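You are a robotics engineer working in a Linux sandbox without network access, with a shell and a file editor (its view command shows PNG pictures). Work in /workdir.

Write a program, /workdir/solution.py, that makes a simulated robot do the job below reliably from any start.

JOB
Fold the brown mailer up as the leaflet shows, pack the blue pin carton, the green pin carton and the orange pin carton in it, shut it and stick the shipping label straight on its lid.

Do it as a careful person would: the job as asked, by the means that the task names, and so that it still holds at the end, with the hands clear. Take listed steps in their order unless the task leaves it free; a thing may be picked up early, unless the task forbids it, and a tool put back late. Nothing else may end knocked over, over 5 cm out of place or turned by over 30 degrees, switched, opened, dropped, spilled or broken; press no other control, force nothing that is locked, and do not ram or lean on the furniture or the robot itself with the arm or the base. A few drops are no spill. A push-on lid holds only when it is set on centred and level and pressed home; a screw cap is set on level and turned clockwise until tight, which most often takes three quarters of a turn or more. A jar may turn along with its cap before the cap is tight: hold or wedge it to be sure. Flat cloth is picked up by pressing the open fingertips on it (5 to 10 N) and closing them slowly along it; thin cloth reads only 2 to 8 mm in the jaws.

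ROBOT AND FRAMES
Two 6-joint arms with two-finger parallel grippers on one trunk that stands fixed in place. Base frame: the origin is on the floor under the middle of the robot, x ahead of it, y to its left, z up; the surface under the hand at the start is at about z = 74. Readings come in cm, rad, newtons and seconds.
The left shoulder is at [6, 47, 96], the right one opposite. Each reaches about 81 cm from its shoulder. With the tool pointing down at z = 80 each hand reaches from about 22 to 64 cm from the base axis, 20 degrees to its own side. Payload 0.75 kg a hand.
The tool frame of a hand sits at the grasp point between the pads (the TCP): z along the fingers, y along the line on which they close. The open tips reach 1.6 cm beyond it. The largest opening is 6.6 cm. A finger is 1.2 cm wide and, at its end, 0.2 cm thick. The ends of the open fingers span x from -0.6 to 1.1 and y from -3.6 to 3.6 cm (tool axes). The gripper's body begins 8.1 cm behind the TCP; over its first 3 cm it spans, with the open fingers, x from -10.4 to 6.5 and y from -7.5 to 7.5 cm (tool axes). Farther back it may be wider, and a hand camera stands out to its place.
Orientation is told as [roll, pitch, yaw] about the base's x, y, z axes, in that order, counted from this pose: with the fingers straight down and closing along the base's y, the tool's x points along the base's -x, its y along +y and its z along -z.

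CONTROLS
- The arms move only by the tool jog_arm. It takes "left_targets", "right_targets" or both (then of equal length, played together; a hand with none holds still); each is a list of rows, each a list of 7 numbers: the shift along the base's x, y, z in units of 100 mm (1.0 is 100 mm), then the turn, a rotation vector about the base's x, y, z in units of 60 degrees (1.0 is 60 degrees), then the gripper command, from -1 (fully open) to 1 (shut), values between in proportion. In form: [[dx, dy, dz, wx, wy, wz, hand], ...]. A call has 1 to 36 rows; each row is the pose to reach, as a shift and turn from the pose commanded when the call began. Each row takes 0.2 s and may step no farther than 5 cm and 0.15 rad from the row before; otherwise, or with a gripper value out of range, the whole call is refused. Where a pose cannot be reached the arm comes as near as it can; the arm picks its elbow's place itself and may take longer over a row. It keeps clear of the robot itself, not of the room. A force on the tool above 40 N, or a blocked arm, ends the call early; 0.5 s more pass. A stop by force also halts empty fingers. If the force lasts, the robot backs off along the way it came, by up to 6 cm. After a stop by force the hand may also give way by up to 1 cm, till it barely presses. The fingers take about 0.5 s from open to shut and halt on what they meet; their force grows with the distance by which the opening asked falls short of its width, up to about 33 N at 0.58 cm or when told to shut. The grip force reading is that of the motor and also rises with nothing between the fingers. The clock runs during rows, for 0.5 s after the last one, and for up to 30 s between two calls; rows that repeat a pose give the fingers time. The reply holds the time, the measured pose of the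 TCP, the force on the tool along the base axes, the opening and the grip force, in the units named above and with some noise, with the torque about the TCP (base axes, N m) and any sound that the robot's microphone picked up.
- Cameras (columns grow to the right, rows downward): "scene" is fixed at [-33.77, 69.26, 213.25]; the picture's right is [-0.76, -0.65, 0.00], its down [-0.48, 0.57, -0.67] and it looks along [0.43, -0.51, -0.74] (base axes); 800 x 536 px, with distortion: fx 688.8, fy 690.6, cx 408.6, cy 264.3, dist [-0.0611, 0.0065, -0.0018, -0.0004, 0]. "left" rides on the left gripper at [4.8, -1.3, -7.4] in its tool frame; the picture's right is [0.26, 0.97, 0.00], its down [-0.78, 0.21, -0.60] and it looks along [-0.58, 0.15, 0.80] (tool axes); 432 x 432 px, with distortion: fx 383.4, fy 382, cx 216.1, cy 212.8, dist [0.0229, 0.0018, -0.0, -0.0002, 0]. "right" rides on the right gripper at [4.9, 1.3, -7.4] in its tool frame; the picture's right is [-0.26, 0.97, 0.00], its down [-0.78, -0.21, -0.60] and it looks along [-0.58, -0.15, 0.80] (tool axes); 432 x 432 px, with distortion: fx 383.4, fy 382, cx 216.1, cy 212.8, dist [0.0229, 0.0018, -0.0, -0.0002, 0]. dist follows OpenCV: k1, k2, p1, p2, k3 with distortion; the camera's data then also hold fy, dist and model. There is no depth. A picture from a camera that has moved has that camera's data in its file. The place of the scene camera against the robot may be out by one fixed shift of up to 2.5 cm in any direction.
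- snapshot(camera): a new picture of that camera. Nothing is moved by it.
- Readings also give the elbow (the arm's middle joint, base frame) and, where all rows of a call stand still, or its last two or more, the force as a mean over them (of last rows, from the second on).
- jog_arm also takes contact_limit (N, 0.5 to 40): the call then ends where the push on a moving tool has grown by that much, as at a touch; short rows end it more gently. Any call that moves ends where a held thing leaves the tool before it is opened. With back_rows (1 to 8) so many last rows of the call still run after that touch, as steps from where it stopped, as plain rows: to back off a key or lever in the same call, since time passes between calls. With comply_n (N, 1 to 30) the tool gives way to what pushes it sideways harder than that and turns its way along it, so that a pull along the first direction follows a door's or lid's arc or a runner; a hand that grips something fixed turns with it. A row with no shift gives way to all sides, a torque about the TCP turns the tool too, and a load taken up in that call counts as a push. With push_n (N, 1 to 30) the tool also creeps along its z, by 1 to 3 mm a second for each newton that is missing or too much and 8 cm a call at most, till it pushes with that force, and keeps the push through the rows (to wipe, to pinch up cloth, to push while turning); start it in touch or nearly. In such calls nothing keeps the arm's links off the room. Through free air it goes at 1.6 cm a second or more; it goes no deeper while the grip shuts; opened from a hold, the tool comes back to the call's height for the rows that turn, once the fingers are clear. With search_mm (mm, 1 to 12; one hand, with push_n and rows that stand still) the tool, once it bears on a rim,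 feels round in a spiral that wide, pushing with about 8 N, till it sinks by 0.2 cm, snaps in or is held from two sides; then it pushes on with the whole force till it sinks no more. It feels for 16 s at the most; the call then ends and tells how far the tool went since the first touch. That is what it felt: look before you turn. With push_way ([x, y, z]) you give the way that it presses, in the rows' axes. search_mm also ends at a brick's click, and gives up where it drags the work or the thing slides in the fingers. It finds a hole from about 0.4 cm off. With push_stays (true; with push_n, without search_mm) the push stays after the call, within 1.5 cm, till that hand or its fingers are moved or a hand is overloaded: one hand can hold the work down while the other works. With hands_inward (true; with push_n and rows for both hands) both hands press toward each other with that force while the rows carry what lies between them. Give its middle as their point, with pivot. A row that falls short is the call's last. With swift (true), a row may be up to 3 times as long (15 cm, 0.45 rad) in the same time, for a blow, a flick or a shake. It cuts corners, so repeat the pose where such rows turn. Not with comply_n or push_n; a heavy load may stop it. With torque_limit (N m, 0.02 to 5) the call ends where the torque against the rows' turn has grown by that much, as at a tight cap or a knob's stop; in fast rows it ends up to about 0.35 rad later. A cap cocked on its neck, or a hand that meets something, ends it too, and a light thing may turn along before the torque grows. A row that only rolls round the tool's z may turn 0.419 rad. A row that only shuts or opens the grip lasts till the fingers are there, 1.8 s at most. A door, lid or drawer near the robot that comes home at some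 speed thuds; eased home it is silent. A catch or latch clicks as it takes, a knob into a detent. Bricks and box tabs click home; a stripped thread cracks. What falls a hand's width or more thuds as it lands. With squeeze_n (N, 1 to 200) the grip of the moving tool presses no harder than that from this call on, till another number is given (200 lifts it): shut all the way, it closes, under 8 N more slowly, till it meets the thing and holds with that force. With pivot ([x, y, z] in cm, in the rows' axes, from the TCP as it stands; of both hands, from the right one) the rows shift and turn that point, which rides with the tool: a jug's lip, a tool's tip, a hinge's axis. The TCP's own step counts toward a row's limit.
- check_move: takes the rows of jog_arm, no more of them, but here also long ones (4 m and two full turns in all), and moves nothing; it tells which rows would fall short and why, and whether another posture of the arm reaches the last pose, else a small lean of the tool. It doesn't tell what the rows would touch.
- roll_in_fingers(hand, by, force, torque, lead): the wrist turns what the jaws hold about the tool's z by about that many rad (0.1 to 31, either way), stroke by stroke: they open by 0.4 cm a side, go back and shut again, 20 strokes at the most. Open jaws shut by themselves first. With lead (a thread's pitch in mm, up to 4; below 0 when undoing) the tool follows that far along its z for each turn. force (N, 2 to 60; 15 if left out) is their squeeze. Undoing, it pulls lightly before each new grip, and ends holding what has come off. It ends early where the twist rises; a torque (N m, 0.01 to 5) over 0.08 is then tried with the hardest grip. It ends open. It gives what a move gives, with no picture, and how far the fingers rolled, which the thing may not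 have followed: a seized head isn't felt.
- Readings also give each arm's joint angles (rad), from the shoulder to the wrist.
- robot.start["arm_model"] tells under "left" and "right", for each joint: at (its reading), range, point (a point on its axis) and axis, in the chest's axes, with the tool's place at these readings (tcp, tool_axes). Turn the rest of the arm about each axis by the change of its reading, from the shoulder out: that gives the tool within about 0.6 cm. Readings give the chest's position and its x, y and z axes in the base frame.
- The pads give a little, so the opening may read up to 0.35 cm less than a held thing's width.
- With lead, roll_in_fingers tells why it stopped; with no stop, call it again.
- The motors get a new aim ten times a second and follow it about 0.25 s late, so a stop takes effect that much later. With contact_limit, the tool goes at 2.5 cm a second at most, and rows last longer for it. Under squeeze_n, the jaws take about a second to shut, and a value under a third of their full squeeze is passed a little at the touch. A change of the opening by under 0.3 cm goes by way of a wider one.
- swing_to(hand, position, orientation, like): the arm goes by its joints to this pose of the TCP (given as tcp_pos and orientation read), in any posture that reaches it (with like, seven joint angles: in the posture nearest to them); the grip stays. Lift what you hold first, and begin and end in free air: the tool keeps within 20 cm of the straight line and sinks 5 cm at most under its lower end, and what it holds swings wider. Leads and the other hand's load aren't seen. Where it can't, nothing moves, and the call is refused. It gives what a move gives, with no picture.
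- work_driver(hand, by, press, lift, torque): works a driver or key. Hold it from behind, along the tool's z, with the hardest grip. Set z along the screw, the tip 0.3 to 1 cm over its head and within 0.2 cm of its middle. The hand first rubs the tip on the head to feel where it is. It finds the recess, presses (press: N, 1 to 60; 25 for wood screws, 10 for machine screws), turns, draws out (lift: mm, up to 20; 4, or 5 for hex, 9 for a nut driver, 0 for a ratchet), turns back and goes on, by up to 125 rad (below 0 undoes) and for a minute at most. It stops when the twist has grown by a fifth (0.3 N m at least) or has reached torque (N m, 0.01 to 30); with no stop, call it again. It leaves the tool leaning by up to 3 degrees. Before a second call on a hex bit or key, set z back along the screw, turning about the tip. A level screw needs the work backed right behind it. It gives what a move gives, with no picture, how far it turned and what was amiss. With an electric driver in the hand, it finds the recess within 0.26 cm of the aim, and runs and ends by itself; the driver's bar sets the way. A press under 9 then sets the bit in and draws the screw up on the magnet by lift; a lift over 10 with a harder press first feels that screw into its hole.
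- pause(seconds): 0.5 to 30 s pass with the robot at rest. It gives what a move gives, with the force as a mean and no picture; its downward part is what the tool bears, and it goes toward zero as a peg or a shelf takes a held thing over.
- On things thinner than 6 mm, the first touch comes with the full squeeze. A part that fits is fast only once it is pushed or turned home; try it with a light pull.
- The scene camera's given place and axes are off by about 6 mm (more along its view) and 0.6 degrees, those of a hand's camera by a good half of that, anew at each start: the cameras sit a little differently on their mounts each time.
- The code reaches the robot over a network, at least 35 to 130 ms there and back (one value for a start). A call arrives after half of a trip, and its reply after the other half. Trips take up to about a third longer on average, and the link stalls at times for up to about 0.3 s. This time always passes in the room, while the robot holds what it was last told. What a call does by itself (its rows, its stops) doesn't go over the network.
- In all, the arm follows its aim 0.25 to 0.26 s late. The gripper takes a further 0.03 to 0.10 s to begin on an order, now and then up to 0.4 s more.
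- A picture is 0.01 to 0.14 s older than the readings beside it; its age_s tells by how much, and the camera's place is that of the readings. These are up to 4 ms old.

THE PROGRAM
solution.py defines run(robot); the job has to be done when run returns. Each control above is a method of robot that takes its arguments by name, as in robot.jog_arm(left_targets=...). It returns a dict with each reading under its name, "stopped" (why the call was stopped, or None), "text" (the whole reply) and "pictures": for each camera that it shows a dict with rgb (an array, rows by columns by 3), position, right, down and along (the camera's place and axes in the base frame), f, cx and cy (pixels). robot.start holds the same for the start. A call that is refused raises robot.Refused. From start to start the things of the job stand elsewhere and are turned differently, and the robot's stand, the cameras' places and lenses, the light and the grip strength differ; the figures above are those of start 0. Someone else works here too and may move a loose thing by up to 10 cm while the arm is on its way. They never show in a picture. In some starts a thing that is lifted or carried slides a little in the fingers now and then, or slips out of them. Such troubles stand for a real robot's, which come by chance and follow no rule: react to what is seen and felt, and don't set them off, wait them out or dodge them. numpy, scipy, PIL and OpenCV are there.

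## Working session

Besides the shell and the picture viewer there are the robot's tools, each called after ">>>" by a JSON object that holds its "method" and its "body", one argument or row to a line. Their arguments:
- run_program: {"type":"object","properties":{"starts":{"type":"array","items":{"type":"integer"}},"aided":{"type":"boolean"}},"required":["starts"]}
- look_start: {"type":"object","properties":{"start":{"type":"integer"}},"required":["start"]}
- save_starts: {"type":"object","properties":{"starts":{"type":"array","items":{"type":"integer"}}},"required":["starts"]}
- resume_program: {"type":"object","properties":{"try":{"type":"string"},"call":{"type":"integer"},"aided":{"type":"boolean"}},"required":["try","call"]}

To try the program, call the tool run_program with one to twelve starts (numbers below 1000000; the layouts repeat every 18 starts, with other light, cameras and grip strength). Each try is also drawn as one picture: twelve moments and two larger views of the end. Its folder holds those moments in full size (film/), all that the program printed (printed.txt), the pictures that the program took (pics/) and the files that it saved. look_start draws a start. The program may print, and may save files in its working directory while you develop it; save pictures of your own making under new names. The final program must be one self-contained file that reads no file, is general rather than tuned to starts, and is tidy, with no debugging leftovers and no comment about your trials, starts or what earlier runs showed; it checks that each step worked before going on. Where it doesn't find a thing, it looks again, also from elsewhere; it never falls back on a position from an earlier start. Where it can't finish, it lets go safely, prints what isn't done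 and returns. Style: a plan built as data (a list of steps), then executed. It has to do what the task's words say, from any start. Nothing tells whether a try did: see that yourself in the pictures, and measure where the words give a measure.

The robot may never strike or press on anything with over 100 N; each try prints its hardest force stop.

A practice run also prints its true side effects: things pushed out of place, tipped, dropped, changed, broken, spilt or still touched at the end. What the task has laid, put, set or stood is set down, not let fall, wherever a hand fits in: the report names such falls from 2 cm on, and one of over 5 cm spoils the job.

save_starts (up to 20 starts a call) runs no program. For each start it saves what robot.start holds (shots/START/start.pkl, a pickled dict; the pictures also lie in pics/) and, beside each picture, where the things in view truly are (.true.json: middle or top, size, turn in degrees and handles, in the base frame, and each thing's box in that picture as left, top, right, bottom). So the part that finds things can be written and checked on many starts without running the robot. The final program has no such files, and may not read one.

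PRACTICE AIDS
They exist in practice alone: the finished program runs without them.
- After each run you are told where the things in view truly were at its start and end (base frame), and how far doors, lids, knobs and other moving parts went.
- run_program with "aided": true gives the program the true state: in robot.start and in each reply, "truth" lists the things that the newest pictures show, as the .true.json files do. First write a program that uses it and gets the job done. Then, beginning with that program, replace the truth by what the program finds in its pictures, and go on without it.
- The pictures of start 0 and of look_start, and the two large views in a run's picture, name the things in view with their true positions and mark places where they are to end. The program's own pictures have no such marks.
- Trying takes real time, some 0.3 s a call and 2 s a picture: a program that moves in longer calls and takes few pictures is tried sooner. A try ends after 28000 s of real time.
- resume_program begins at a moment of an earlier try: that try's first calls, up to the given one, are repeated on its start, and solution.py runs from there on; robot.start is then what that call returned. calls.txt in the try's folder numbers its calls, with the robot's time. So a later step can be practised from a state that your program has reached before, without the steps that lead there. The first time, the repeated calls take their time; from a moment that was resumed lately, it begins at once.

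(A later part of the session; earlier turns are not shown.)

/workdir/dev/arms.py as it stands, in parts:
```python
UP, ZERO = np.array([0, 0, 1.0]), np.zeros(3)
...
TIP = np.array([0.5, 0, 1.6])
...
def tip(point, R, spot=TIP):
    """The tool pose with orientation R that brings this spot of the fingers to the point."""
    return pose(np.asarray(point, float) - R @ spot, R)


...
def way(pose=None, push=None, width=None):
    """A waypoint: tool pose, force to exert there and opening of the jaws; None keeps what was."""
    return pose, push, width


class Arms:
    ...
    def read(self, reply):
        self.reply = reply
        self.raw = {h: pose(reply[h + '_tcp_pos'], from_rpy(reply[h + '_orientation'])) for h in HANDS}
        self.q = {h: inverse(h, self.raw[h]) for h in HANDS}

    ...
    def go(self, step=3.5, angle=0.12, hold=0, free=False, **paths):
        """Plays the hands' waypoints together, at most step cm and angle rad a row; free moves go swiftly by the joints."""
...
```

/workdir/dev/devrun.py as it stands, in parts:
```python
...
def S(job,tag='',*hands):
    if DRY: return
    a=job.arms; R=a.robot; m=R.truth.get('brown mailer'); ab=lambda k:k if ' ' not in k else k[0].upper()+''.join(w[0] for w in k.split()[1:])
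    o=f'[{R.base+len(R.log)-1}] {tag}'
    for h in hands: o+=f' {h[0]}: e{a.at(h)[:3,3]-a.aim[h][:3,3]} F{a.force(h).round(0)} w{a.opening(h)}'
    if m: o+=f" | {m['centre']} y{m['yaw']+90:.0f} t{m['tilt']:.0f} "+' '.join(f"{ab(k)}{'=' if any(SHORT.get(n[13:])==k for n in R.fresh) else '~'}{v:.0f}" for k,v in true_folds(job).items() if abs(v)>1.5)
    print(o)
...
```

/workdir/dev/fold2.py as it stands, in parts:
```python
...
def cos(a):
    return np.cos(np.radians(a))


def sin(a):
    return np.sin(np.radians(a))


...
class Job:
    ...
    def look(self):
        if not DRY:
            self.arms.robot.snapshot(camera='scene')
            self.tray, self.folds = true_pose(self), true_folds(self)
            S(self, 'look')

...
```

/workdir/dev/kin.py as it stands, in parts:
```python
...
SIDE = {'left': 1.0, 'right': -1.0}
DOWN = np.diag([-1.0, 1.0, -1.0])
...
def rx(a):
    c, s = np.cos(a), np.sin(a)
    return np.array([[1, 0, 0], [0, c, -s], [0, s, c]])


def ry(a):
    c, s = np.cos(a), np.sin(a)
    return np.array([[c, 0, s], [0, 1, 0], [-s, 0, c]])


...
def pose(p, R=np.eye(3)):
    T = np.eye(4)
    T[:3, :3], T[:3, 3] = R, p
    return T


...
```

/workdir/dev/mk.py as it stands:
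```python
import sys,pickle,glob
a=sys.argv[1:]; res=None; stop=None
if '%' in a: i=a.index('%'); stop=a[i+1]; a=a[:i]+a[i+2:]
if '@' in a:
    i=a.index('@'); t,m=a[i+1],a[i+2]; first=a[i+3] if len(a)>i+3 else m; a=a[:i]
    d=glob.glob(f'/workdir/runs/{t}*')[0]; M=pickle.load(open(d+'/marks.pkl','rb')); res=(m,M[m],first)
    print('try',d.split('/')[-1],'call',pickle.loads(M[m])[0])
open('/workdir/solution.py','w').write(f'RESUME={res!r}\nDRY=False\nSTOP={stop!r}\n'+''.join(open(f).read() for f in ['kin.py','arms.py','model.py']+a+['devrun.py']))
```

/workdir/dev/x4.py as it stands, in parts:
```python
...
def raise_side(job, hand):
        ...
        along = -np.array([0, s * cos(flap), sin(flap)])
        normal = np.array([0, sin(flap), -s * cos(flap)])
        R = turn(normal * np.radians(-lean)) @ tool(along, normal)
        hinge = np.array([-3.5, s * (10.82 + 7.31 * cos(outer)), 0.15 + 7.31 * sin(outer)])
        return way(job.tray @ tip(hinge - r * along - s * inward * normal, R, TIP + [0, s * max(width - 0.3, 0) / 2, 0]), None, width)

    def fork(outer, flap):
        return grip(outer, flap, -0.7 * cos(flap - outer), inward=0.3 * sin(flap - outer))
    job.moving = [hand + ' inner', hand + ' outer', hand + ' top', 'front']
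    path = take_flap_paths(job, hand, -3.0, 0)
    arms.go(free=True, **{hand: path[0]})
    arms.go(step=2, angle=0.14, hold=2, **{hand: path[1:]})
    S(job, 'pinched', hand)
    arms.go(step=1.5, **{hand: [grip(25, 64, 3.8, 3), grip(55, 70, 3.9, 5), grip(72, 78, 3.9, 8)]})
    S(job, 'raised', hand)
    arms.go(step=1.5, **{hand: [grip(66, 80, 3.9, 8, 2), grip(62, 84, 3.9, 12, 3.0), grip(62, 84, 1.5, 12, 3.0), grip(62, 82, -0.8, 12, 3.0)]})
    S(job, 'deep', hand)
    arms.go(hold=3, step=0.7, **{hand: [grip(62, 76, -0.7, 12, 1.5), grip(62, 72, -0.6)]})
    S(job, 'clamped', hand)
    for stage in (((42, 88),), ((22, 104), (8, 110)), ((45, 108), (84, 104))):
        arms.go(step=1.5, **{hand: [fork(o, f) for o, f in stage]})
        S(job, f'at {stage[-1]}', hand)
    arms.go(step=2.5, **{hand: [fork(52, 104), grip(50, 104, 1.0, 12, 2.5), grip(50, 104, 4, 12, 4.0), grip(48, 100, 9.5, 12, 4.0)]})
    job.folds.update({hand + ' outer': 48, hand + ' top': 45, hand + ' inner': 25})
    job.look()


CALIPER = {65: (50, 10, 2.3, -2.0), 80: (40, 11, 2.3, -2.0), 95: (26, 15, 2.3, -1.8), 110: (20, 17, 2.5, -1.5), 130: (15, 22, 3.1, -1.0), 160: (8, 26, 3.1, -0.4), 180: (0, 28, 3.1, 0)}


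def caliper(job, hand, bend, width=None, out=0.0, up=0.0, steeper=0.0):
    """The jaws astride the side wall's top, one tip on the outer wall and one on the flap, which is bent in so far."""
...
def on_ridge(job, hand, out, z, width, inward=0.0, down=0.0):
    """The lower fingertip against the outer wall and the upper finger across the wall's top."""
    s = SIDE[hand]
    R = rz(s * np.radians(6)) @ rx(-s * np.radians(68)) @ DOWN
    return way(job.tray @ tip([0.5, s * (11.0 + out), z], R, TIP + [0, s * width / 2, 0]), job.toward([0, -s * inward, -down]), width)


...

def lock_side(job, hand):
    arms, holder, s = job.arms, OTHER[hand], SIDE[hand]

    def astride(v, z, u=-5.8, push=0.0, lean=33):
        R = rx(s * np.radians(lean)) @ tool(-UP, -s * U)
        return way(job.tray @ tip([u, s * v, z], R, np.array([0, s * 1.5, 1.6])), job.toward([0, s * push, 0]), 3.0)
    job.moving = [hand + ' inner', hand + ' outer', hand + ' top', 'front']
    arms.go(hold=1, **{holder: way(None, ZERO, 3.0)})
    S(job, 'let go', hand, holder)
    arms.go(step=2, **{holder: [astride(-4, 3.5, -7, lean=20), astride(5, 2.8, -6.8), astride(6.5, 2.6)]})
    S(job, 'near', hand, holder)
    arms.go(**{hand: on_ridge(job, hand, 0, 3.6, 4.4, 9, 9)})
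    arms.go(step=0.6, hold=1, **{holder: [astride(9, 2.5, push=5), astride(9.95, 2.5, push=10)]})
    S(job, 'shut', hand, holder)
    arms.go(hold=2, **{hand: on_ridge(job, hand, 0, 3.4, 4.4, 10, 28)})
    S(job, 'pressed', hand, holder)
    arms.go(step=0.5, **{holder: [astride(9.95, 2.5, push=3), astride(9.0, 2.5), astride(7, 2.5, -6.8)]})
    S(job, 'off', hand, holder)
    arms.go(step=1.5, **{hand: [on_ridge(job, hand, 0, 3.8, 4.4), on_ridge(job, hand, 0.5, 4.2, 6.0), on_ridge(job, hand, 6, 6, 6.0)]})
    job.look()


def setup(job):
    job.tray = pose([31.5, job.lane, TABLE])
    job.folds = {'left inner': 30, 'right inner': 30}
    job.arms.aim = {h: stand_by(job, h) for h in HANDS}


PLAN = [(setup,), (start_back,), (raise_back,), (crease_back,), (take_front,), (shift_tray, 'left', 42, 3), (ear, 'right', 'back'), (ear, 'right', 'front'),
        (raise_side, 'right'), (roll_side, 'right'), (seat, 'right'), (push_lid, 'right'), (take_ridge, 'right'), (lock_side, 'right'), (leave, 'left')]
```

View /workdir/runs/045_start7/film.png

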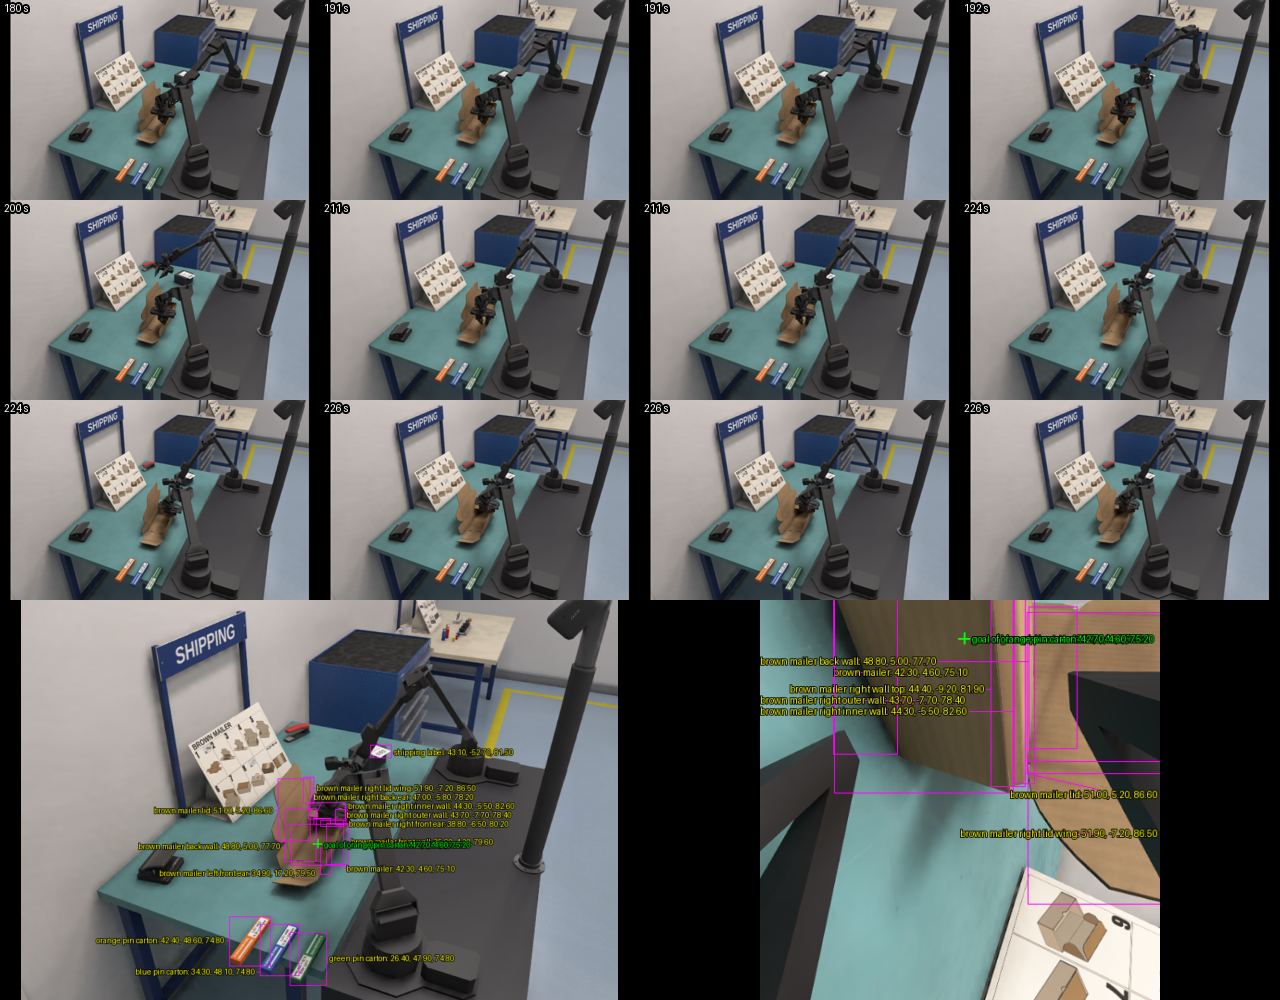

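```bash
cd /workdir; cat dev/model.py dev/arms.py dev/devrun.py; ls runs/045_start7/film runs/045_start7/pics | head -50
```

```text
def mirrored(half):
    return half + [(u, -v) for u, v in half[::-1]]


def mailer_panels():
    """Name -> (parent, point on the crease, crease axis, outline) in the flat blank: u toward the lid, v to the left."""
    panels = {
        'base': (None, (0, 0), (0, 1), mirrored([(-5.65, 10.82), (5.65, 10.82)])),
        'front': ('base', (-5.65, 0), (0, 1), mirrored([(-12.95, 10.52), (-5.65, 10.52)])),
        'back': ('base', (5.65, 0), (0, -1), mirrored([(5.65, 10.52), (12.96, 10.52)])),
        'lid': ('back', (12.96, 0), (0, -1), mirrored([(12.96, 9.65), (23.88, 9.65)])),
        'tuck': ('lid', (23.88, 0), (0, -1), mirrored([(23.88, 9.17), (28.2, 9.17), (29.3, 8.88), (30.1, 8.07), (30.4, 6.97)]))}
    ear = [(5.98, 10.49), (5.98, 15.35), (6.35, 15.73), (11.15, 15.73), (12.55, 13.4), (12.75, 10.49)]
    wing = [(13.25, 9.7), (13.5, 11.2), (14.1, 12.6), (15.0, 13.85), (16.3, 15.0), (17.8, 16.05), (20.95, 16.05), (23.1, 9.7)]
    for hand, s in SIDE.items():
        for name, parent, v0, outline in (
                ('front ear', 'front', 10.49, [(-u, v) for u, v in ear[::-1]]), ('back ear', 'back', 10.49, ear), ('wing', 'lid', 9.7, wing),
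                ('outer', 'base', 10.82, [(-5.82, 10.82), (-5.82, 18.13), (5.82, 18.13), (5.82, 10.82)]),
                ('top', hand + ' outer', 18.13, [(-5.4, 18.13), (-5.4, 18.82), (5.4, 18.82), (5.4, 18.13)]),
                ('inner', hand + ' top', 18.82, [(-5.37, 18.82), (-5.12, 25.97), (5.12, 25.97), (5.37, 18.82)])):
            panels[hand + ' ' + name] = (parent, (0, s * v0), (s, 0), [(u, s * v) for u, v in outline][::int(s)])
    return panels


PANELS = mailer_panels()
CARD = 0.3


def panel_frames(folds):
    """For each panel, the motion from the flat blank to its place when the creases stand at these angles (degrees)."""
    frames = {}
    for name, (parent, point, axis, _) in PANELS.items():
        R, p = turn(np.radians(folds.get(name, 0.0)) * np.r_[axis, 0.0]), np.r_[point, CARD / 2]
        frames[name] = frames.get(parent, np.eye(4)) @ pose(p - R @ p, R)
    return frames


UP, ZERO = np.array([0, 0, 1.0]), np.zeros(3)
STIFFNESS = np.array([75.0, 265, 227, 70, 108, 15])
PLAY = np.radians([0.3, 0.55, 0.4, 0.17, 0.1, 0.33])
TIP = np.array([0.5, 0, 1.6])


class Trouble(Exception):
    """A step cannot go on as planned."""


def jacobian(hand, q):
    T, J = forward(hand, q), np.zeros((6, 6))
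    for j in range(6):
        U = forward(hand, q + 1e-5 * np.eye(6)[j])
        spin = U[:3, :3] @ T[:3, :3].T
        J[:, j] = np.r_[(U[:3, 3] - T[:3, 3]) / 100, spin[2, 1], spin[0, 2], spin[1, 0]] / 1e-5
    return J


def sag(hand, q, J):
    """How far each soft joint has to be aimed beyond q to bear the arm's own weight."""
    T, shoulder, elbow, wrist = forward(hand, q, True)
    centre = T[:3, 3] - T[:3, 2] * 10
    torque = np.array([np.cross(centre - o, 7 * UP) @ J[3:, j] for j, o in enumerate([shoulder, shoulder, elbow] + [wrist] * 3)])
    torque *= [1, 1, 1.4, 1.1, 0.75, 1]
    torque[1] += np.cross(elbow - shoulder, 5.5 * UP) @ J[3:, 1]
    return torque / 100 / [55, 265, 250, 65, 130, 15]


def reachable(hand, T):
    q = inverse(hand, T)
    return q is not None and (q > Q_LOW).all() and (q < Q_HIGH).all()


def joints(hand, T):
    if not reachable(hand, T):
        raise Trouble(f'the {hand} hand cannot reach {T[:3, 3].round(1)}')
    return inverse(hand, T)


def between(A, B, t):
    return pose(A[:3, 3] + t * (B[:3, 3] - A[:3, 3]), turn(t * rotvec(B[:3, :3] @ A[:3, :3].T)) @ A[:3, :3])


def gap(A, B):
    return np.linalg.norm(A[:3, 3] - B[:3, 3]), np.linalg.norm(rotvec(B[:3, :3] @ A[:3, :3].T))


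def tool(along, closing):
    z = unit(along)
    y = unit(np.asarray(closing, float) - z * np.dot(closing, z))
    return np.c_[np.cross(y, z), y, z]


def tip(point, R, spot=TIP):
    """The tool pose with orientation R that brings this spot of the fingers to the point."""
    return pose(np.asarray(point, float) - R @ spot, R)


def shifted(T, by):
    return pose(T[:3, 3] + by, T[:3, :3])


def way(pose=None, push=None, width=None):
    """A waypoint: tool pose, force to exert there and opening of the jaws; None keeps what was."""
    return pose, push, width


class Arms:
    """Drives both soft arms along waypoints, making up for sag, joint friction and the forces they are to exert."""

    def __init__(self, robot):
        self.robot, self.carrying = robot, False
        self.offset = {h: np.zeros(6) for h in HANDS}
        self.bias = {h: np.zeros(6) for h in HANDS}
        self.read(robot.start)
        self.aim = {h: self.at(h) for h in HANDS}
        self.push = {h: ZERO for h in HANDS}
        self.width = {h: min(self.opening(h), 6.6) for h in HANDS}
        self.command = {h: pose(forward(h, q + sag(h, q, jacobian(h, q)))[:3, 3], DOWN) for h, q in self.q.items()}

    def read(self, reply):
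        self.reply = reply
        self.raw = {h: pose(reply[h + '_tcp_pos'], from_rpy(reply[h + '_orientation'])) for h in HANDS}
        self.q = {h: inverse(h, self.raw[h]) for h in HANDS}

    def at(self, hand):
        return forward(hand, self.q[hand] + self.offset[hand])

    def opening(self, hand):
        return self.reply[hand + '_grip_width']

    def force(self, hand):
        return np.array(self.reply[hand + '_ft_force'])

    def pause(self, seconds):
        self.read(self.robot.pause(seconds=seconds))

    def go(self, step=3.5, angle=0.12, hold=0, free=False, **paths):
        """Plays the hands' waypoints together, at most step cm and angle rad a row; free moves go swiftly by the joints."""
        if free:
            step, angle = 6.0, 0.24
            self.bias.update({h: np.zeros(6) for h in paths})
        paths = {h: [way(w) if isinstance(w, np.ndarray) else w for w in (p if isinstance(p, list) else [p])] for h, p in paths.items()}
        now = {h: (self.aim[h], self.push[h], self.width[h]) for h in HANDS}
        rows = {h: [] for h in HANDS}
        for i in range(max(map(len, paths.values()))):
            goal = {h: tuple(a if b is None else np.asarray(b, float) for a, b in zip(now[h], (paths.get(h, [])[i:] or [way()])[0])) for h in HANDS}
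            track = {h: self.track(h, now[h][0], goal[h][0], free) for h in HANDS}
            pace = [np.max([gap(track[h](t), track[h](t + 0.25)) for t in (0, 0.25, 0.5, 0.75)], 0) * 4 / [step, angle] for h in HANDS]
            count = int(max(np.max(pace), *(np.linalg.norm(goal[h][1] - now[h][1]) / 6 for h in HANDS)) - 1e-6) + 1
            for h in HANDS:
                (_, f0, w0), (_, f1, w1) = now[h], goal[h]
                rows[h] += [(track[h](t), f0 + t * (f1 - f0), w0 + t * (w1 - w0)) for t in np.arange(1, count + 1) / count]
            now = goal
        commands = {h: self.commands(h, rows[h] + rows[h][-1:] * hold, h in paths) for h in HANDS}
        for h in HANDS:
            self.aim[h], self.push[h], self.width[h] = now[h]
        for first in range(0, len(commands['left']), 36):
            self.send({h: commands[h][first:first + 36] for h in HANDS}, free)

    @staticmethod
    def track(hand, A, B, by_joints):
        if not by_joints:
            return lambda t: between(A, B, t)
        qa, qb = joints(hand, A), joints(hand, B)

        def at(t):
            return pose(A[:3, 3] + t * (B[:3, 3] - A[:3, 3]), forward(hand, qa + t * (qb - qa))[:3, :3])
        return at

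    def commands(self, hand, rows, moving):
        last_q, last_push, play, out = self.q[hand] + self.offset[hand], self.push[hand], np.zeros(6), []
        for T, push, width in rows:
            q = joints(hand, T)
            J = jacobian(hand, q)
            if moving:
                play = np.clip(play + 3 * (q - last_q) + J[:3].T @ (push - last_push) / STIFFNESS, -PLAY, PLAY)
            last_q, last_push = q, push
            lead = play + sag(hand, q, J) + self.bias[hand] + J[:3].T @ push / STIFFNESS
            out.append((forward(hand, q - self.offset[hand] + lead), float(np.clip(1 - width / 3.3, -1, 1))))
        return out

    def send(self, commands, swift, tries=3):
        targets = {}
        for h, rows in commands.items():
            start = self.command[h]
            targets[h + '_targets'] = [[*map(float, (T[:3, 3] - start[:3, 3]) / 10), *map(float, rotvec(T[:3, :3] @ start[:3, :3].T) / np.radians(60)), grip]
                                       for T, grip in rows]
        self.read(self.robot.jog_arm(**targets, swift=swift))
        self.command = {h: rows[-1][0] for h, rows in commands.items()}
        stop = self.reply['stopped']
        if stop:
            self.command = dict(self.raw)
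            if 'left the tool' in stop and not self.carrying and tries:
                row = int(re.search(r'row (\d+)', stop + ' row 1').group(1))
                return self.send({h: rows[min(row, len(rows)) - 1:] for h, rows in commands.items()}, True, tries - 1)
            for h in HANDS:
                self.aim[h], self.push[h] = self.at(h), ZERO
            raise Trouble(f'the arms were stopped: {stop}')

    def settle(self, *hands, within=0.25):
        """Corrects what is left between aim and reading while the hands hang free."""
        off = [h for h in hands if gap(self.at(h), self.aim[h])[0] > within]
        for h in off:
            self.bias[h] = self.bias[h] + 0.75 * (inverse(h, self.aim[h]) - self.offset[h] - self.q[h])
        if off:
            self.go(**{h: self.aim[h] for h in off})


import pickle, builtins, copy
np.set_printoptions(precision=2,suppress=True,linewidth=200)
if not DRY:
    _out=open('out.txt','w')
    def print(*a,**k): builtins.print(*a,file=_out,flush=True,**k)
OFF={'right':np.radians([-1.2,0.5,-1.0,3.2,-0.7,1.2]),'left':np.radians([0,-0.6,1.2,0,-1.0,-1.0])}
SHORT={'front wall':'front','back wall':'back','lid':'lid','tuck flap':'tuck'}
for _s in HANDS:
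    for _n,_k in(('outer wall','outer'),('wall top','top'),('inner wall','inner'),('front ear','front ear'),('back ear','back ear'),('lid wing','wing')): SHORT[_s+' '+_n]=_s+' '+_k
class Tap:
    def __init__(s,robot): s.r=robot; s.start=robot.start; s.Refused=robot.Refused; s.log=[('start',None,robot.start)]; s.truth={t['name']:t for t in robot.start.get('truth',[])}; s.base=0; s.fresh=set()
    def __getattr__(s,n):
        def f(**k):
            r=getattr(s.r,n)(**k); s.log.append((n,k,r)); s.truth.update({t['name']:t for t in r.get('truth',[])}); s.fresh={t['name'] for t in r.get('truth',[])}
            extra=[l for l in r['text'].split('\n') if l.strip() and not l.startswith(('left_','right_','chest','clock','left joints','right joints','stops so'))]
            if extra and n!='snapshot': print('   !',s.base+len(s.log)-1,extra)
            return r
        return f
def true_folds(job):
    R=job.arms.robot; t=R.truth; f={k:t['brown mailer '+n]['now'] for n,k in SHORT.items() if 'brown mailer '+n in t}
    for w,sg,kids in(('back',1,('left back ear','right back ear','lid')),('front',-1,('left front ear','right front ear'))):
        if 'brown mailer '+w+' wall' not in R.fresh and 'brown mailer' in R.fresh:
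            for k in kids:
                if 'brown mailer '+k in R.fresh and abs(f[k])<8:
                    p=apply(inv(true_pose(job)),t['brown mailer '+k]['centre']); f[w]=np.degrees(np.arctan2(p[2]-0.15,sg*p[0]-5.65)); break
    return f
def true_pose(job): m=job.arms.robot.truth['brown mailer']; return pose([m['centre'][0],m['centre'][1],74.0],rz(np.radians(m['yaw']+90)))
def S(job,tag='',*hands):
    if DRY: return
    a=job.arms; R=a.robot; m=R.truth.get('brown mailer'); ab=lambda k:k if ' ' not in k else k[0].upper()+''.join(w[0] for w in k.split()[1:])
    o=f'[{R.base+len(R.log)-1}] {tag}'
    for h in hands: o+=f' {h[0]}: e{a.at(h)[:3,3]-a.aim[h][:3,3]} F{a.force(h).round(0)} w{a.opening(h)}'
    if m: o+=f" | {m['centre']} y{m['yaw']+90:.0f} t{m['tilt']:.0f} "+' '.join(f"{ab(k)}{'=' if any(SHORT.get(n[13:])==k for n in R.fresh) else '~'}{v:.0f}" for k,v in true_folds(job).items() if abs(v)>1.5)
    print(o)
def run(robot):
    tap=Tap(robot); job=Job(tap); a=job.arms; marks={}
    if USE_OFF: a.offset=dict(OFF); a.aim={h:a.at(h) for h in HANDS}
    if RESUME:
        tap.base,da,dj,tr=pickle.loads(RESUME[1]); a.__dict__.update(da); job.__dict__.update(dj); tap.truth={**tr,**tap.truth}
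    def mark(n):
        marks[n]=pickle.dumps((tap.base+len(tap.log)-1,{k:v for k,v in a.__dict__.items() if k not in('robot','reply','raw','q')},{k:v for k,v in job.__dict__.items() if k not in NOSAVE},tap.truth))
        pickle.dump(marks,open('marks.pkl','wb')); print('==',n,'call',tap.base+len(tap.log)-1,'t',a.reply['clock'])
    try:
        names=['_'.join([p[0].__name__]+[str(x).replace(' ','') for x in p[1:]]) for p in PLAN]
        names=[n+('' if n not in names[:i] else str(names[:i].count(n)+1)) for i,n in enumerate(names)]
        for n,p in list(zip(names,PLAN))[names.index(RESUME[2]) if RESUME else 0:]:
            mark(n)
            if n==STOP: break
            p[0](job,*p[1:])
        else: mark('end')
    except Exception:
        import traceback; print(traceback.format_exc()[-900:])
    finally: pickle.dump(tap.log,open('log.pkl','wb'))
runs/045_start7/film:
00_180s.png
01_191s.png
02_191s.png
03_192s.png
04_200s.png
05_211s.png
06_211s.png
07_224s.png
08_224s.png
09_226s.png
10_226s.png
11_226s.png

runs/045_start7/pics:
148_scene.json
148_scene.png
151_scene.json
151_scene.png
166_scene.json
166_scene.png
168_scene.json
168_scene.png
```

```bash
cd /workdir/dev; python3 - <<'E'
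s=open('x4.py').read()
a=s.index("    job.moving = [hand + ' inner', hand + ' outer', hand + ' top', 'front']\n    arms.go(hold=1, **{holder: way(None, ZERO, 3.0)})")
b=s.index("def setup(job)")
s=s[:a]+'''    job.moving = [hand + ' inner', hand + ' outer', hand + ' top', 'front']
    arms.go(hold=1, **{holder: way(None, ZERO, 3.0)})
    arms.go(step=2, **{holder: [astride(-4, 3.5, -6.2, lean=20), astride(5, 2.8, -5.8), astride(6.5, 2.6, -5.2)]})
    S(job, 'near', hand, holder)
    arms.go(**{hand: on_ridge(job, hand, 0, 3.6, 4.4, 6, 12)})
    for v, push in ((8.5, 0), (9.2, 2), (9.7, 4)):
        arms.go(step=0.6, hold=1, **{holder: astride(v, 2.5, -5.0, push)})
        S(job, f'shut {v}', hand, holder)
    arms.go(hold=2, **{hand: on_ridge(job, hand, 0, 3.4, 4.4, 8, 28)})
    S(job, 'pressed', hand, holder)
    arms.go(step=0.6, hold=1, **{holder: astride(9.95, 2.5, -5.0, 8)})
    S(job, 'more', hand, holder)
    arms.go(hold=2, **{hand: on_ridge(job, hand, 0, 3.2, 4.4, 10, 34)})
    S(job, 'pressed', hand, holder)
    arms.go(step=0.5, **{holder: [astride(9.0, 2.5, -5.4), astride(7, 2.5, -6.5)]})
    S(job, 'off', hand, holder)
    arms.go(step=1.5, **{hand: [on_ridge(job, hand, 0, 3.8, 4.4), on_ridge(job, hand, 0.5, 4.2, 6.0), on_ridge(job, hand, 6, 6, 6.0)]})
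    job.look()


'''+s[b:]
open('x4.py','w').write(s)
E
python3 mk.py fold2.py x1.py x4.py % leave_left @ 045 lock_side_right
```

```text
try 045_start7 call 118
```

>>> {"method": "resume_program", "body": {
  "try": "045_start7",
  "call": 118,
  "aided": true
}}

```text
start 7: the program ran to its end; ended at 228 s after 12 calls; force stops 0; side effects: mailer right inner is still touched; mailer front is still touched; picture: runs/046_start7/film.png
truly, at the start (base frame, cm): brown mailer middle [34.5, -1.0, 74.1], turned -88.0 degrees; blue pin carton middle [51.0, 28.6, 74.8], turned -180.0 degrees; brown mailer inside top [34.9, -1.0, 74.3], turned -88.0 degrees; green pin carton middle [52.8, 21.8, 74.8], turned -9.0 degrees; orange pin carton middle [55.2, 35.8, 74.8], turned -17.0 degrees; shipping label middle [43.1, -52.7, 81.5], turned -108.0 degrees; brown mailer right outer wall middle [35.1, -15.5, 74.1], turned to -0.0 degrees (shut 90.0, open 0.0); brown mailer left inner wall middle [33.7, 21.4, 74.1], turned to 0.0 degrees (shut 90.0, open 0.0); brown mailer right front ear middle [25.8, -14.4, 74.1], turned to -0.0 degrees (shut 90.0, open 0.0); brown mailer left wall top middle [33.8, 17.5, 74.1], turned to 0.0 degrees (shut 90.0, open 0.0); brown mailer right wall top middle [35.2, -19.5, 74.1], turned to 0.0 degrees (shut 90.0, open 0.0); brown mailer front wall middle [25.2, -1.4, 74.1], turned to -0.0 degrees (shut 90.0, open 0.0); brown mailer right back ear middle [44.2, -13.7, 74.1], turned to 0.0 degrees (shut 90.0, open 0.0); brown mailer left outer wall middle [34.0, 13.5, 74.1], turned to -0.0 degrees (shut 90.0, open 0.0); brown mailer back wall middle [43.8, -0.7, 74.1], turned to -0.0 degrees (shut 90.0, open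 0.0); brown mailer left back ear middle [43.2, 12.3, 74.1], turned to 0.0 degrees (shut 90.0, open 0.0)
truly, at the end (base frame, cm): brown mailer middle [41.9, 3.7, 74.1], turned -83.0 degrees; blue pin carton middle [34.3, 48.1, 74.8], turned -90.0 degrees; brown mailer inside top [42.3, 3.7, 74.3], turned -83.0 degrees; green pin carton middle [26.4, 47.9, 74.8], turned 90.0 degrees; orange pin carton middle [42.4, 48.6, 74.8], turned -91.0 degrees; shipping label middle [43.1, -52.7, 81.5], turned -108.0 degrees; brown mailer right front ear middle [39.4, -7.3, 78.1], turned to 89.3 degrees (shut 90.0, open 0.0); brown mailer right inner wall middle [43.0, -5.2, 78.5], turned to 102.3 degrees (shut 90.0, open 0.0); brown mailer front wall middle [35.6, 2.9, 77.7], turned to 79.0 degrees (shut 90.0, open 0.0); brown mailer right outer wall middle [43.2, -7.1, 77.8], turned to 89.2 degrees (shut 90.0, open 0.0); brown mailer right wall top middle [43.2, -6.9, 81.7], turned to 55.5 degrees (shut 90.0, open 0.0); brown mailer right back ear middle [46.4, -6.4, 77.7], turned to 89.4 degrees (shut 90.0, open 0.0); brown mailer right lid wing middle [49.5, -7.9, 86.9], turned to -1.4 degrees (shut 90.0, open 0.0); brown mailer back wall middle [47.6, 4.4, 77.8], turned to 88.0 degrees (shut 90.0, open 0.0); brown mailer lid middle [47.9, 4.4, 86.9], turned to 0.7 degrees (shut 90.0, open 0.0); brown mailer left front ear middle [34.0, 15.8, 77.6], turned to 0.1 degrees (shut 90.0, open 0.0)
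truly, parts that move: brown mailer right outer wall turns from 90 (shut) to 0 (open) degrees: -0 at the start, -0 to 90.3 on the way, 89.2 at the end; brown mailer left inner wall turns from 90 (shut) to 0 (open) degrees: 0 at the start, 0 to 29.2 on the way, 29.2 at the end; brown mailer right front ear turns from 90 (shut) to 0 (open) degrees: -0 at the start, -0 to 90 on the way, 89.3 at the end; brown mailer left wall top turns from 90 (shut) to 0 (open) degrees: 0 at the start, 0 to 0.5 on the way, 0.5 at the end; brown mailer right wall top turns from 90 (shut) to 0 (open) degrees: 0 at the start, 0 to 75.3 on the way, 55.5 at the end; brown mailer front wall turns from 90 (shut) to 0 (open) degrees: -0 at the start, -0 to 91.6 on the way, 79 at the end; brown mailer right back ear turns from 90 (shut) to 0 (open) degrees: 0 at the start, 0 to 90 on the way, 89.4 at the end; brown mailer left outer wall turns from 90 (shut) to 0 (open) degrees: -0 at the start, -0 to 0.7 on the way, 0.3 at the end
```

```bash
cd /workdir; cat $(ls -d runs/* | tail -1)/out.txt | cut -c1-240
```

```text
== lock_side_right call 118 t 208.9
[120] near r: e[-0.23  0.03 -0.62] F[ 2. -6. 21.] w4.77 l: e[-0.61  0.39  0.2 ] F[-9. 12.  6.] w3.15 | [42.3, 3.5, 74.3] y1 t1 front=84 back=89 Li~29 Lbe~-17 Ro=88 Rt=75 Ri=72 Rfe=89 Rbe=89
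[122] shut 8.5 r: e[ 0.12 -0.25 -0.79] F[ 2. -7.  7.] w4.83 l: e[-0.47  0.23  0.06] F[-8. 12.  4.] w3.15 | [42.1, 3.2, 74.6] y5 t2 front=85 back=89 Li~29 Lbe~-17 Ro=89 Rt=69 Ri=95 Rfe=89 Rbe=89
[123] shut 9.2 r: e[ 0.16 -0.31 -0.8 ] F[ 2. -6.  5.] w4.79 l: e[-0.46  0.04  0.07] F[-7. 12.  4.] w3.07 | [41.9, 3.2, 74.9] y6 t4 front=86 back=89 Li~29 Lbe~-17 Ro=90 Rt=74 Ri=98 Rfe=90 Rbe=90
[124] shut 9.7 r: e[ 0.31 -0.47 -0.81] F[ 2. -8.  8.] w4.81 l: e[-0.31  0.05  0.04] F[-8. 15.  5.] w3.02 | [41.9, 3.1, 74.9] y7 t4 front=87 back=89 Li~29 Lbe~-17 Ro=90 Rt=71 Ri=104 Rfe=90 Rbe=90
[125] pressed r: e[ 0.31 -0.57 -0.62] F[  3. -10.  26.] w4.81 l: e[-0.3   0.    0.05] F[-7. 11.  3.] w3.0 | [41.9, 3.0, 75.0] y7 t5 front=87 back=89 Li~29 Lbe~-17 Ro=90 Rt=71 Ri=105 Rfe=90 Rbe=90
[126] more r: e[ 0.32 -0.6  -0.66] F[  1. -12.  25.] w4.85 l: e[-0.26  0.15  0.03] F[-8. 19.  5.] w3.02 | [41.8, 3.0, 75.0] y7 t4 front=87 back=89 Li~29 Lbe~-17 Ro=90 Rt=70 Ri=105 Rfe=90 Rbe=90
[127] pressed r: e[ 0.36 -0.61 -0.46] F[  1. -14.  31.] w4.85 l: e[-0.26  0.12  0.03] F[-6. 14.  2.] w3.0 | [41.8, 3.0, 75.0] y7 t4 front=87 back=89 Li~29 Lbe~-17 Ro=90 Rt=70 Ri=105 Rfe=90 Rbe=90
[128] off r: e[-1.33  1.1  -0.49] F[ 3.  2. 24.] w4.96 l: e[-0.6  -0.6  -0.42] F[  5. -12.  -6.] w3.21 | [40.8, 4.6, 74.8] y4 t3 front=82 back=89 Li~29 Lbe~-17 Ro=90 Rt=70 Ri=106 Rfe=90 Rbe=90
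[130] look | [41.9, 3.7, 74.1] y7 t0 front=79 back=88 Li~29 Lbe~-17 Ro=89 Rt=56 Ri=102 Rfe=89 Rbe=89
== leave_left call 130 t 227.3
```

```bash
cd /workdir/dev; python3 - <<'E'
s=open('x4.py').read()
a=s.index("def lock_side(job, hand)")
b=s.index("def setup(job)")
s=s[:a]+'''def lock_side(job, hand):
    arms = job.arms
    job.moving = [hand + ' inner', hand + ' outer', hand + ' top', 'front']
    arms.go(hold=2, **{hand: on_ridge(job, hand, 0, 3.2, 4.4, 8, 37)})
    S(job, 'pressed', hand)
    arms.go(step=1.5, **{hand: [on_ridge(job, hand, 0, 3.9, 4.4), on_ridge(job, hand, 0, 4.2, 6.6)]})
    S(job, 'eased', hand)
    arms.go(step=1.5, angle=0.14, **{hand: [caliper(job, hand, 95, 6.6), caliper(job, hand, 120)]})
    S(job, 'astride', hand)
    arms.go(step=1.2, **{hand: [caliper(job, hand, b) for b in (145, 160)]})
    S(job, 'bend', hand)


def close_side(job, hand):
    arms = job.arms
    s = SIDE[hand]

    def jaws(roll, width, down=0.0, depth=4.0):
        R = rx(s * np.radians(roll)) @ ry(-np.radians(25)) @ DOWN
        apart = max(width, (0.9 + 1.8 * sin(abs(roll))) / cos(roll))
        return way(job.tray @ tip([-0.3, s * 10.75, 7.5 - depth + 1.7], R, TIP + [0, s * apart / 2, -1.8]), -down * UP, width)
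    for roll, width, down in ((0, 2.2, 0), (0, 0, 0), (6, 0, 8), (0, 1.0, 0), (0, 1.6, 0), (0, 3.5, 0)):
        arms.go(step=1, angle=0.05, hold=2, **{hand: jaws(roll, width, down)})
        S(job, f'roll {roll} {width}', hand)
    arms.go(**{hand: arms.aim[hand] @ pose([0, 0, -7])})
    job.moving = []
    job.look()


'''+s[b:]
s=s.replace("(lock_side, 'right'), (leave","(lock_side, 'right'), (close_side, 'right'), (take_ridge, 'right'), (leave")
open('x4.py','w').write(s)
E
python3 mk.py fold2.py x1.py x4.py % leave_left @ 045 lock_side_right
```

```text
try 045_start7 call 118
```

>>> {"method": "resume_program", "body": {
  "try": "045_start7",
  "call": 118,
  "aided": true
}}

```text
start 7: the program ran to its end; ended at 237 s after 17 calls; force stops 0; side effects: mailer front is still touched; mailer right side is still touched; mailer right roll is still touched; mailer right inner is still touched; picture: runs/047_start7/film.png
truly, at the start (base frame, cm): brown mailer middle [34.5, -1.0, 74.1], turned -88.0 degrees; blue pin carton middle [51.0, 28.6, 74.8], turned -180.0 degrees; brown mailer inside top [34.9, -1.0, 74.3], turned -88.0 degrees; green pin carton middle [52.8, 21.8, 74.8], turned -9.0 degrees; orange pin carton middle [55.2, 35.8, 74.8], turned -17.0 degrees; shipping label middle [43.1, -52.7, 81.5], turned -108.0 degrees; brown mailer right outer wall middle [35.1, -15.5, 74.1], turned to -0.0 degrees (shut 90.0, open 0.0); brown mailer left inner wall middle [33.7, 21.4, 74.1], turned to 0.0 degrees (shut 90.0, open 0.0); brown mailer right front ear middle [25.8, -14.4, 74.1], turned to -0.0 degrees (shut 90.0, open 0.0); brown mailer left wall top middle [33.8, 17.5, 74.1], turned to 0.0 degrees (shut 90.0,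 open 0.0); brown mailer right wall top middle [35.2, -19.5, 74.1], turned to 0.0 degrees (shut 90.0, open 0.0); brown mailer front wall middle [25.2, -1.4, 74.1], turned to -0.0 degrees (shut 90.0, open 0.0); brown mailer right back ear middle [44.2, -13.7, 74.1], turned to 0.0 degrees (shut 90.0, open 0.0); brown mailer left outer wall middle [34.0, 13.5, 74.1], turned to -0.0 degrees (shut 90.0, open 0.0); brown mailer back wall middle [43.8, -0.7, 74.1], turned to -0.0 degrees (shut 90.0, open 0.0); brown mailer left back ear middle [43.2, 12.3, 74.1], turned to 0.0 degrees (shut 90.0, open 0.0)
truly, at the end (base frame, cm): brown mailer middle [42.5, 3.8, 74.1], turned -88.0 degrees; blue pin carton middle [34.3, 48.1, 74.8], turned -90.0 degrees; brown mailer inside top [42.9, 3.8, 74.3], turned -88.0 degrees; green pin carton middle [26.4, 47.9, 74.8], turned 90.0 degrees; orange pin carton middle [42.4, 48.6, 74.8], turned -91.0 degrees; shipping label middle [43.1, -52.7, 81.5], turned -108.0 degrees; brown mailer right outer wall middle [42.9, -7.1, 77.8], turned to 88.6 degrees (shut 90.0, open 0.0); brown mailer right wall top middle [42.9, -6.9, 81.5], turned to 77.1 degrees (shut 90.0, open 0.0); brown mailer right inner wall middle [42.8, -4.9, 78.4], turned to 76.3 degrees (shut 90.0, open 0.0); brown mailer right front ear middle [39.8, -6.8, 77.6], turned to 89.5 degrees (shut 90.0, open 0.0); brown mailer right back ear middle [46.2, -6.6, 77.8], turned to 89.3 degrees (shut 90.0, open 0.0); brown mailer left front ear middle [36.4, 16.6, 77.7], turned to 0.1 degrees (shut 90.0, open 0.0); brown mailer front wall middle [36.9, 3.6, 77.8], turned to 91.1 degrees (shut 90.0, open 0.0); brown mailer right lid wing middle [49.4, -8.4, 86.9], turned to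 -1.4 degrees (shut 90.0, open 0.0); brown mailer left outer wall middle [41.9, 18.3, 74.2], turned to 0.7 degrees (shut 90.0, open 0.0); brown mailer back wall middle [48.3, 4.0, 77.8], turned to 86.5 degrees (shut 90.0, open 0.0)
truly, parts that move: brown mailer right outer wall turns from 90 (shut) to 0 (open) degrees: -0 at the start, -0 to 90.3 on the way, 88.6 at the end; brown mailer left inner wall turns from 90 (shut) to 0 (open) degrees: 0 at the start, 0 to 0 on the way, 0 at the end; brown mailer right front ear turns from 90 (shut) to 0 (open) degrees: -0 at the start, -0 to 90.1 on the way, 89.5 at the end; brown mailer left wall top turns from 90 (shut) to 0 (open) degrees: 0 at the start, 0 to 0 on the way, 0 at the end; brown mailer right wall top turns from 90 (shut) to 0 (open) degrees: 0 at the start, 0 to 79.6 on the way, 77.1 at the end; brown mailer front wall turns from 90 (shut) to 0 (open) degrees: -0 at the start, -0 to 91.6 on the way, 91.1 at the end; brown mailer right back ear turns from 90 (shut) to 0 (open) degrees: 0 at the start, 0 to 90.1 on the way, 89.3 at the end; brown mailer left outer wall turns from 90 (shut) to 0 (open) degrees: -0 at the start, -0 to 0.7 on the way, 0.7 at the end
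```

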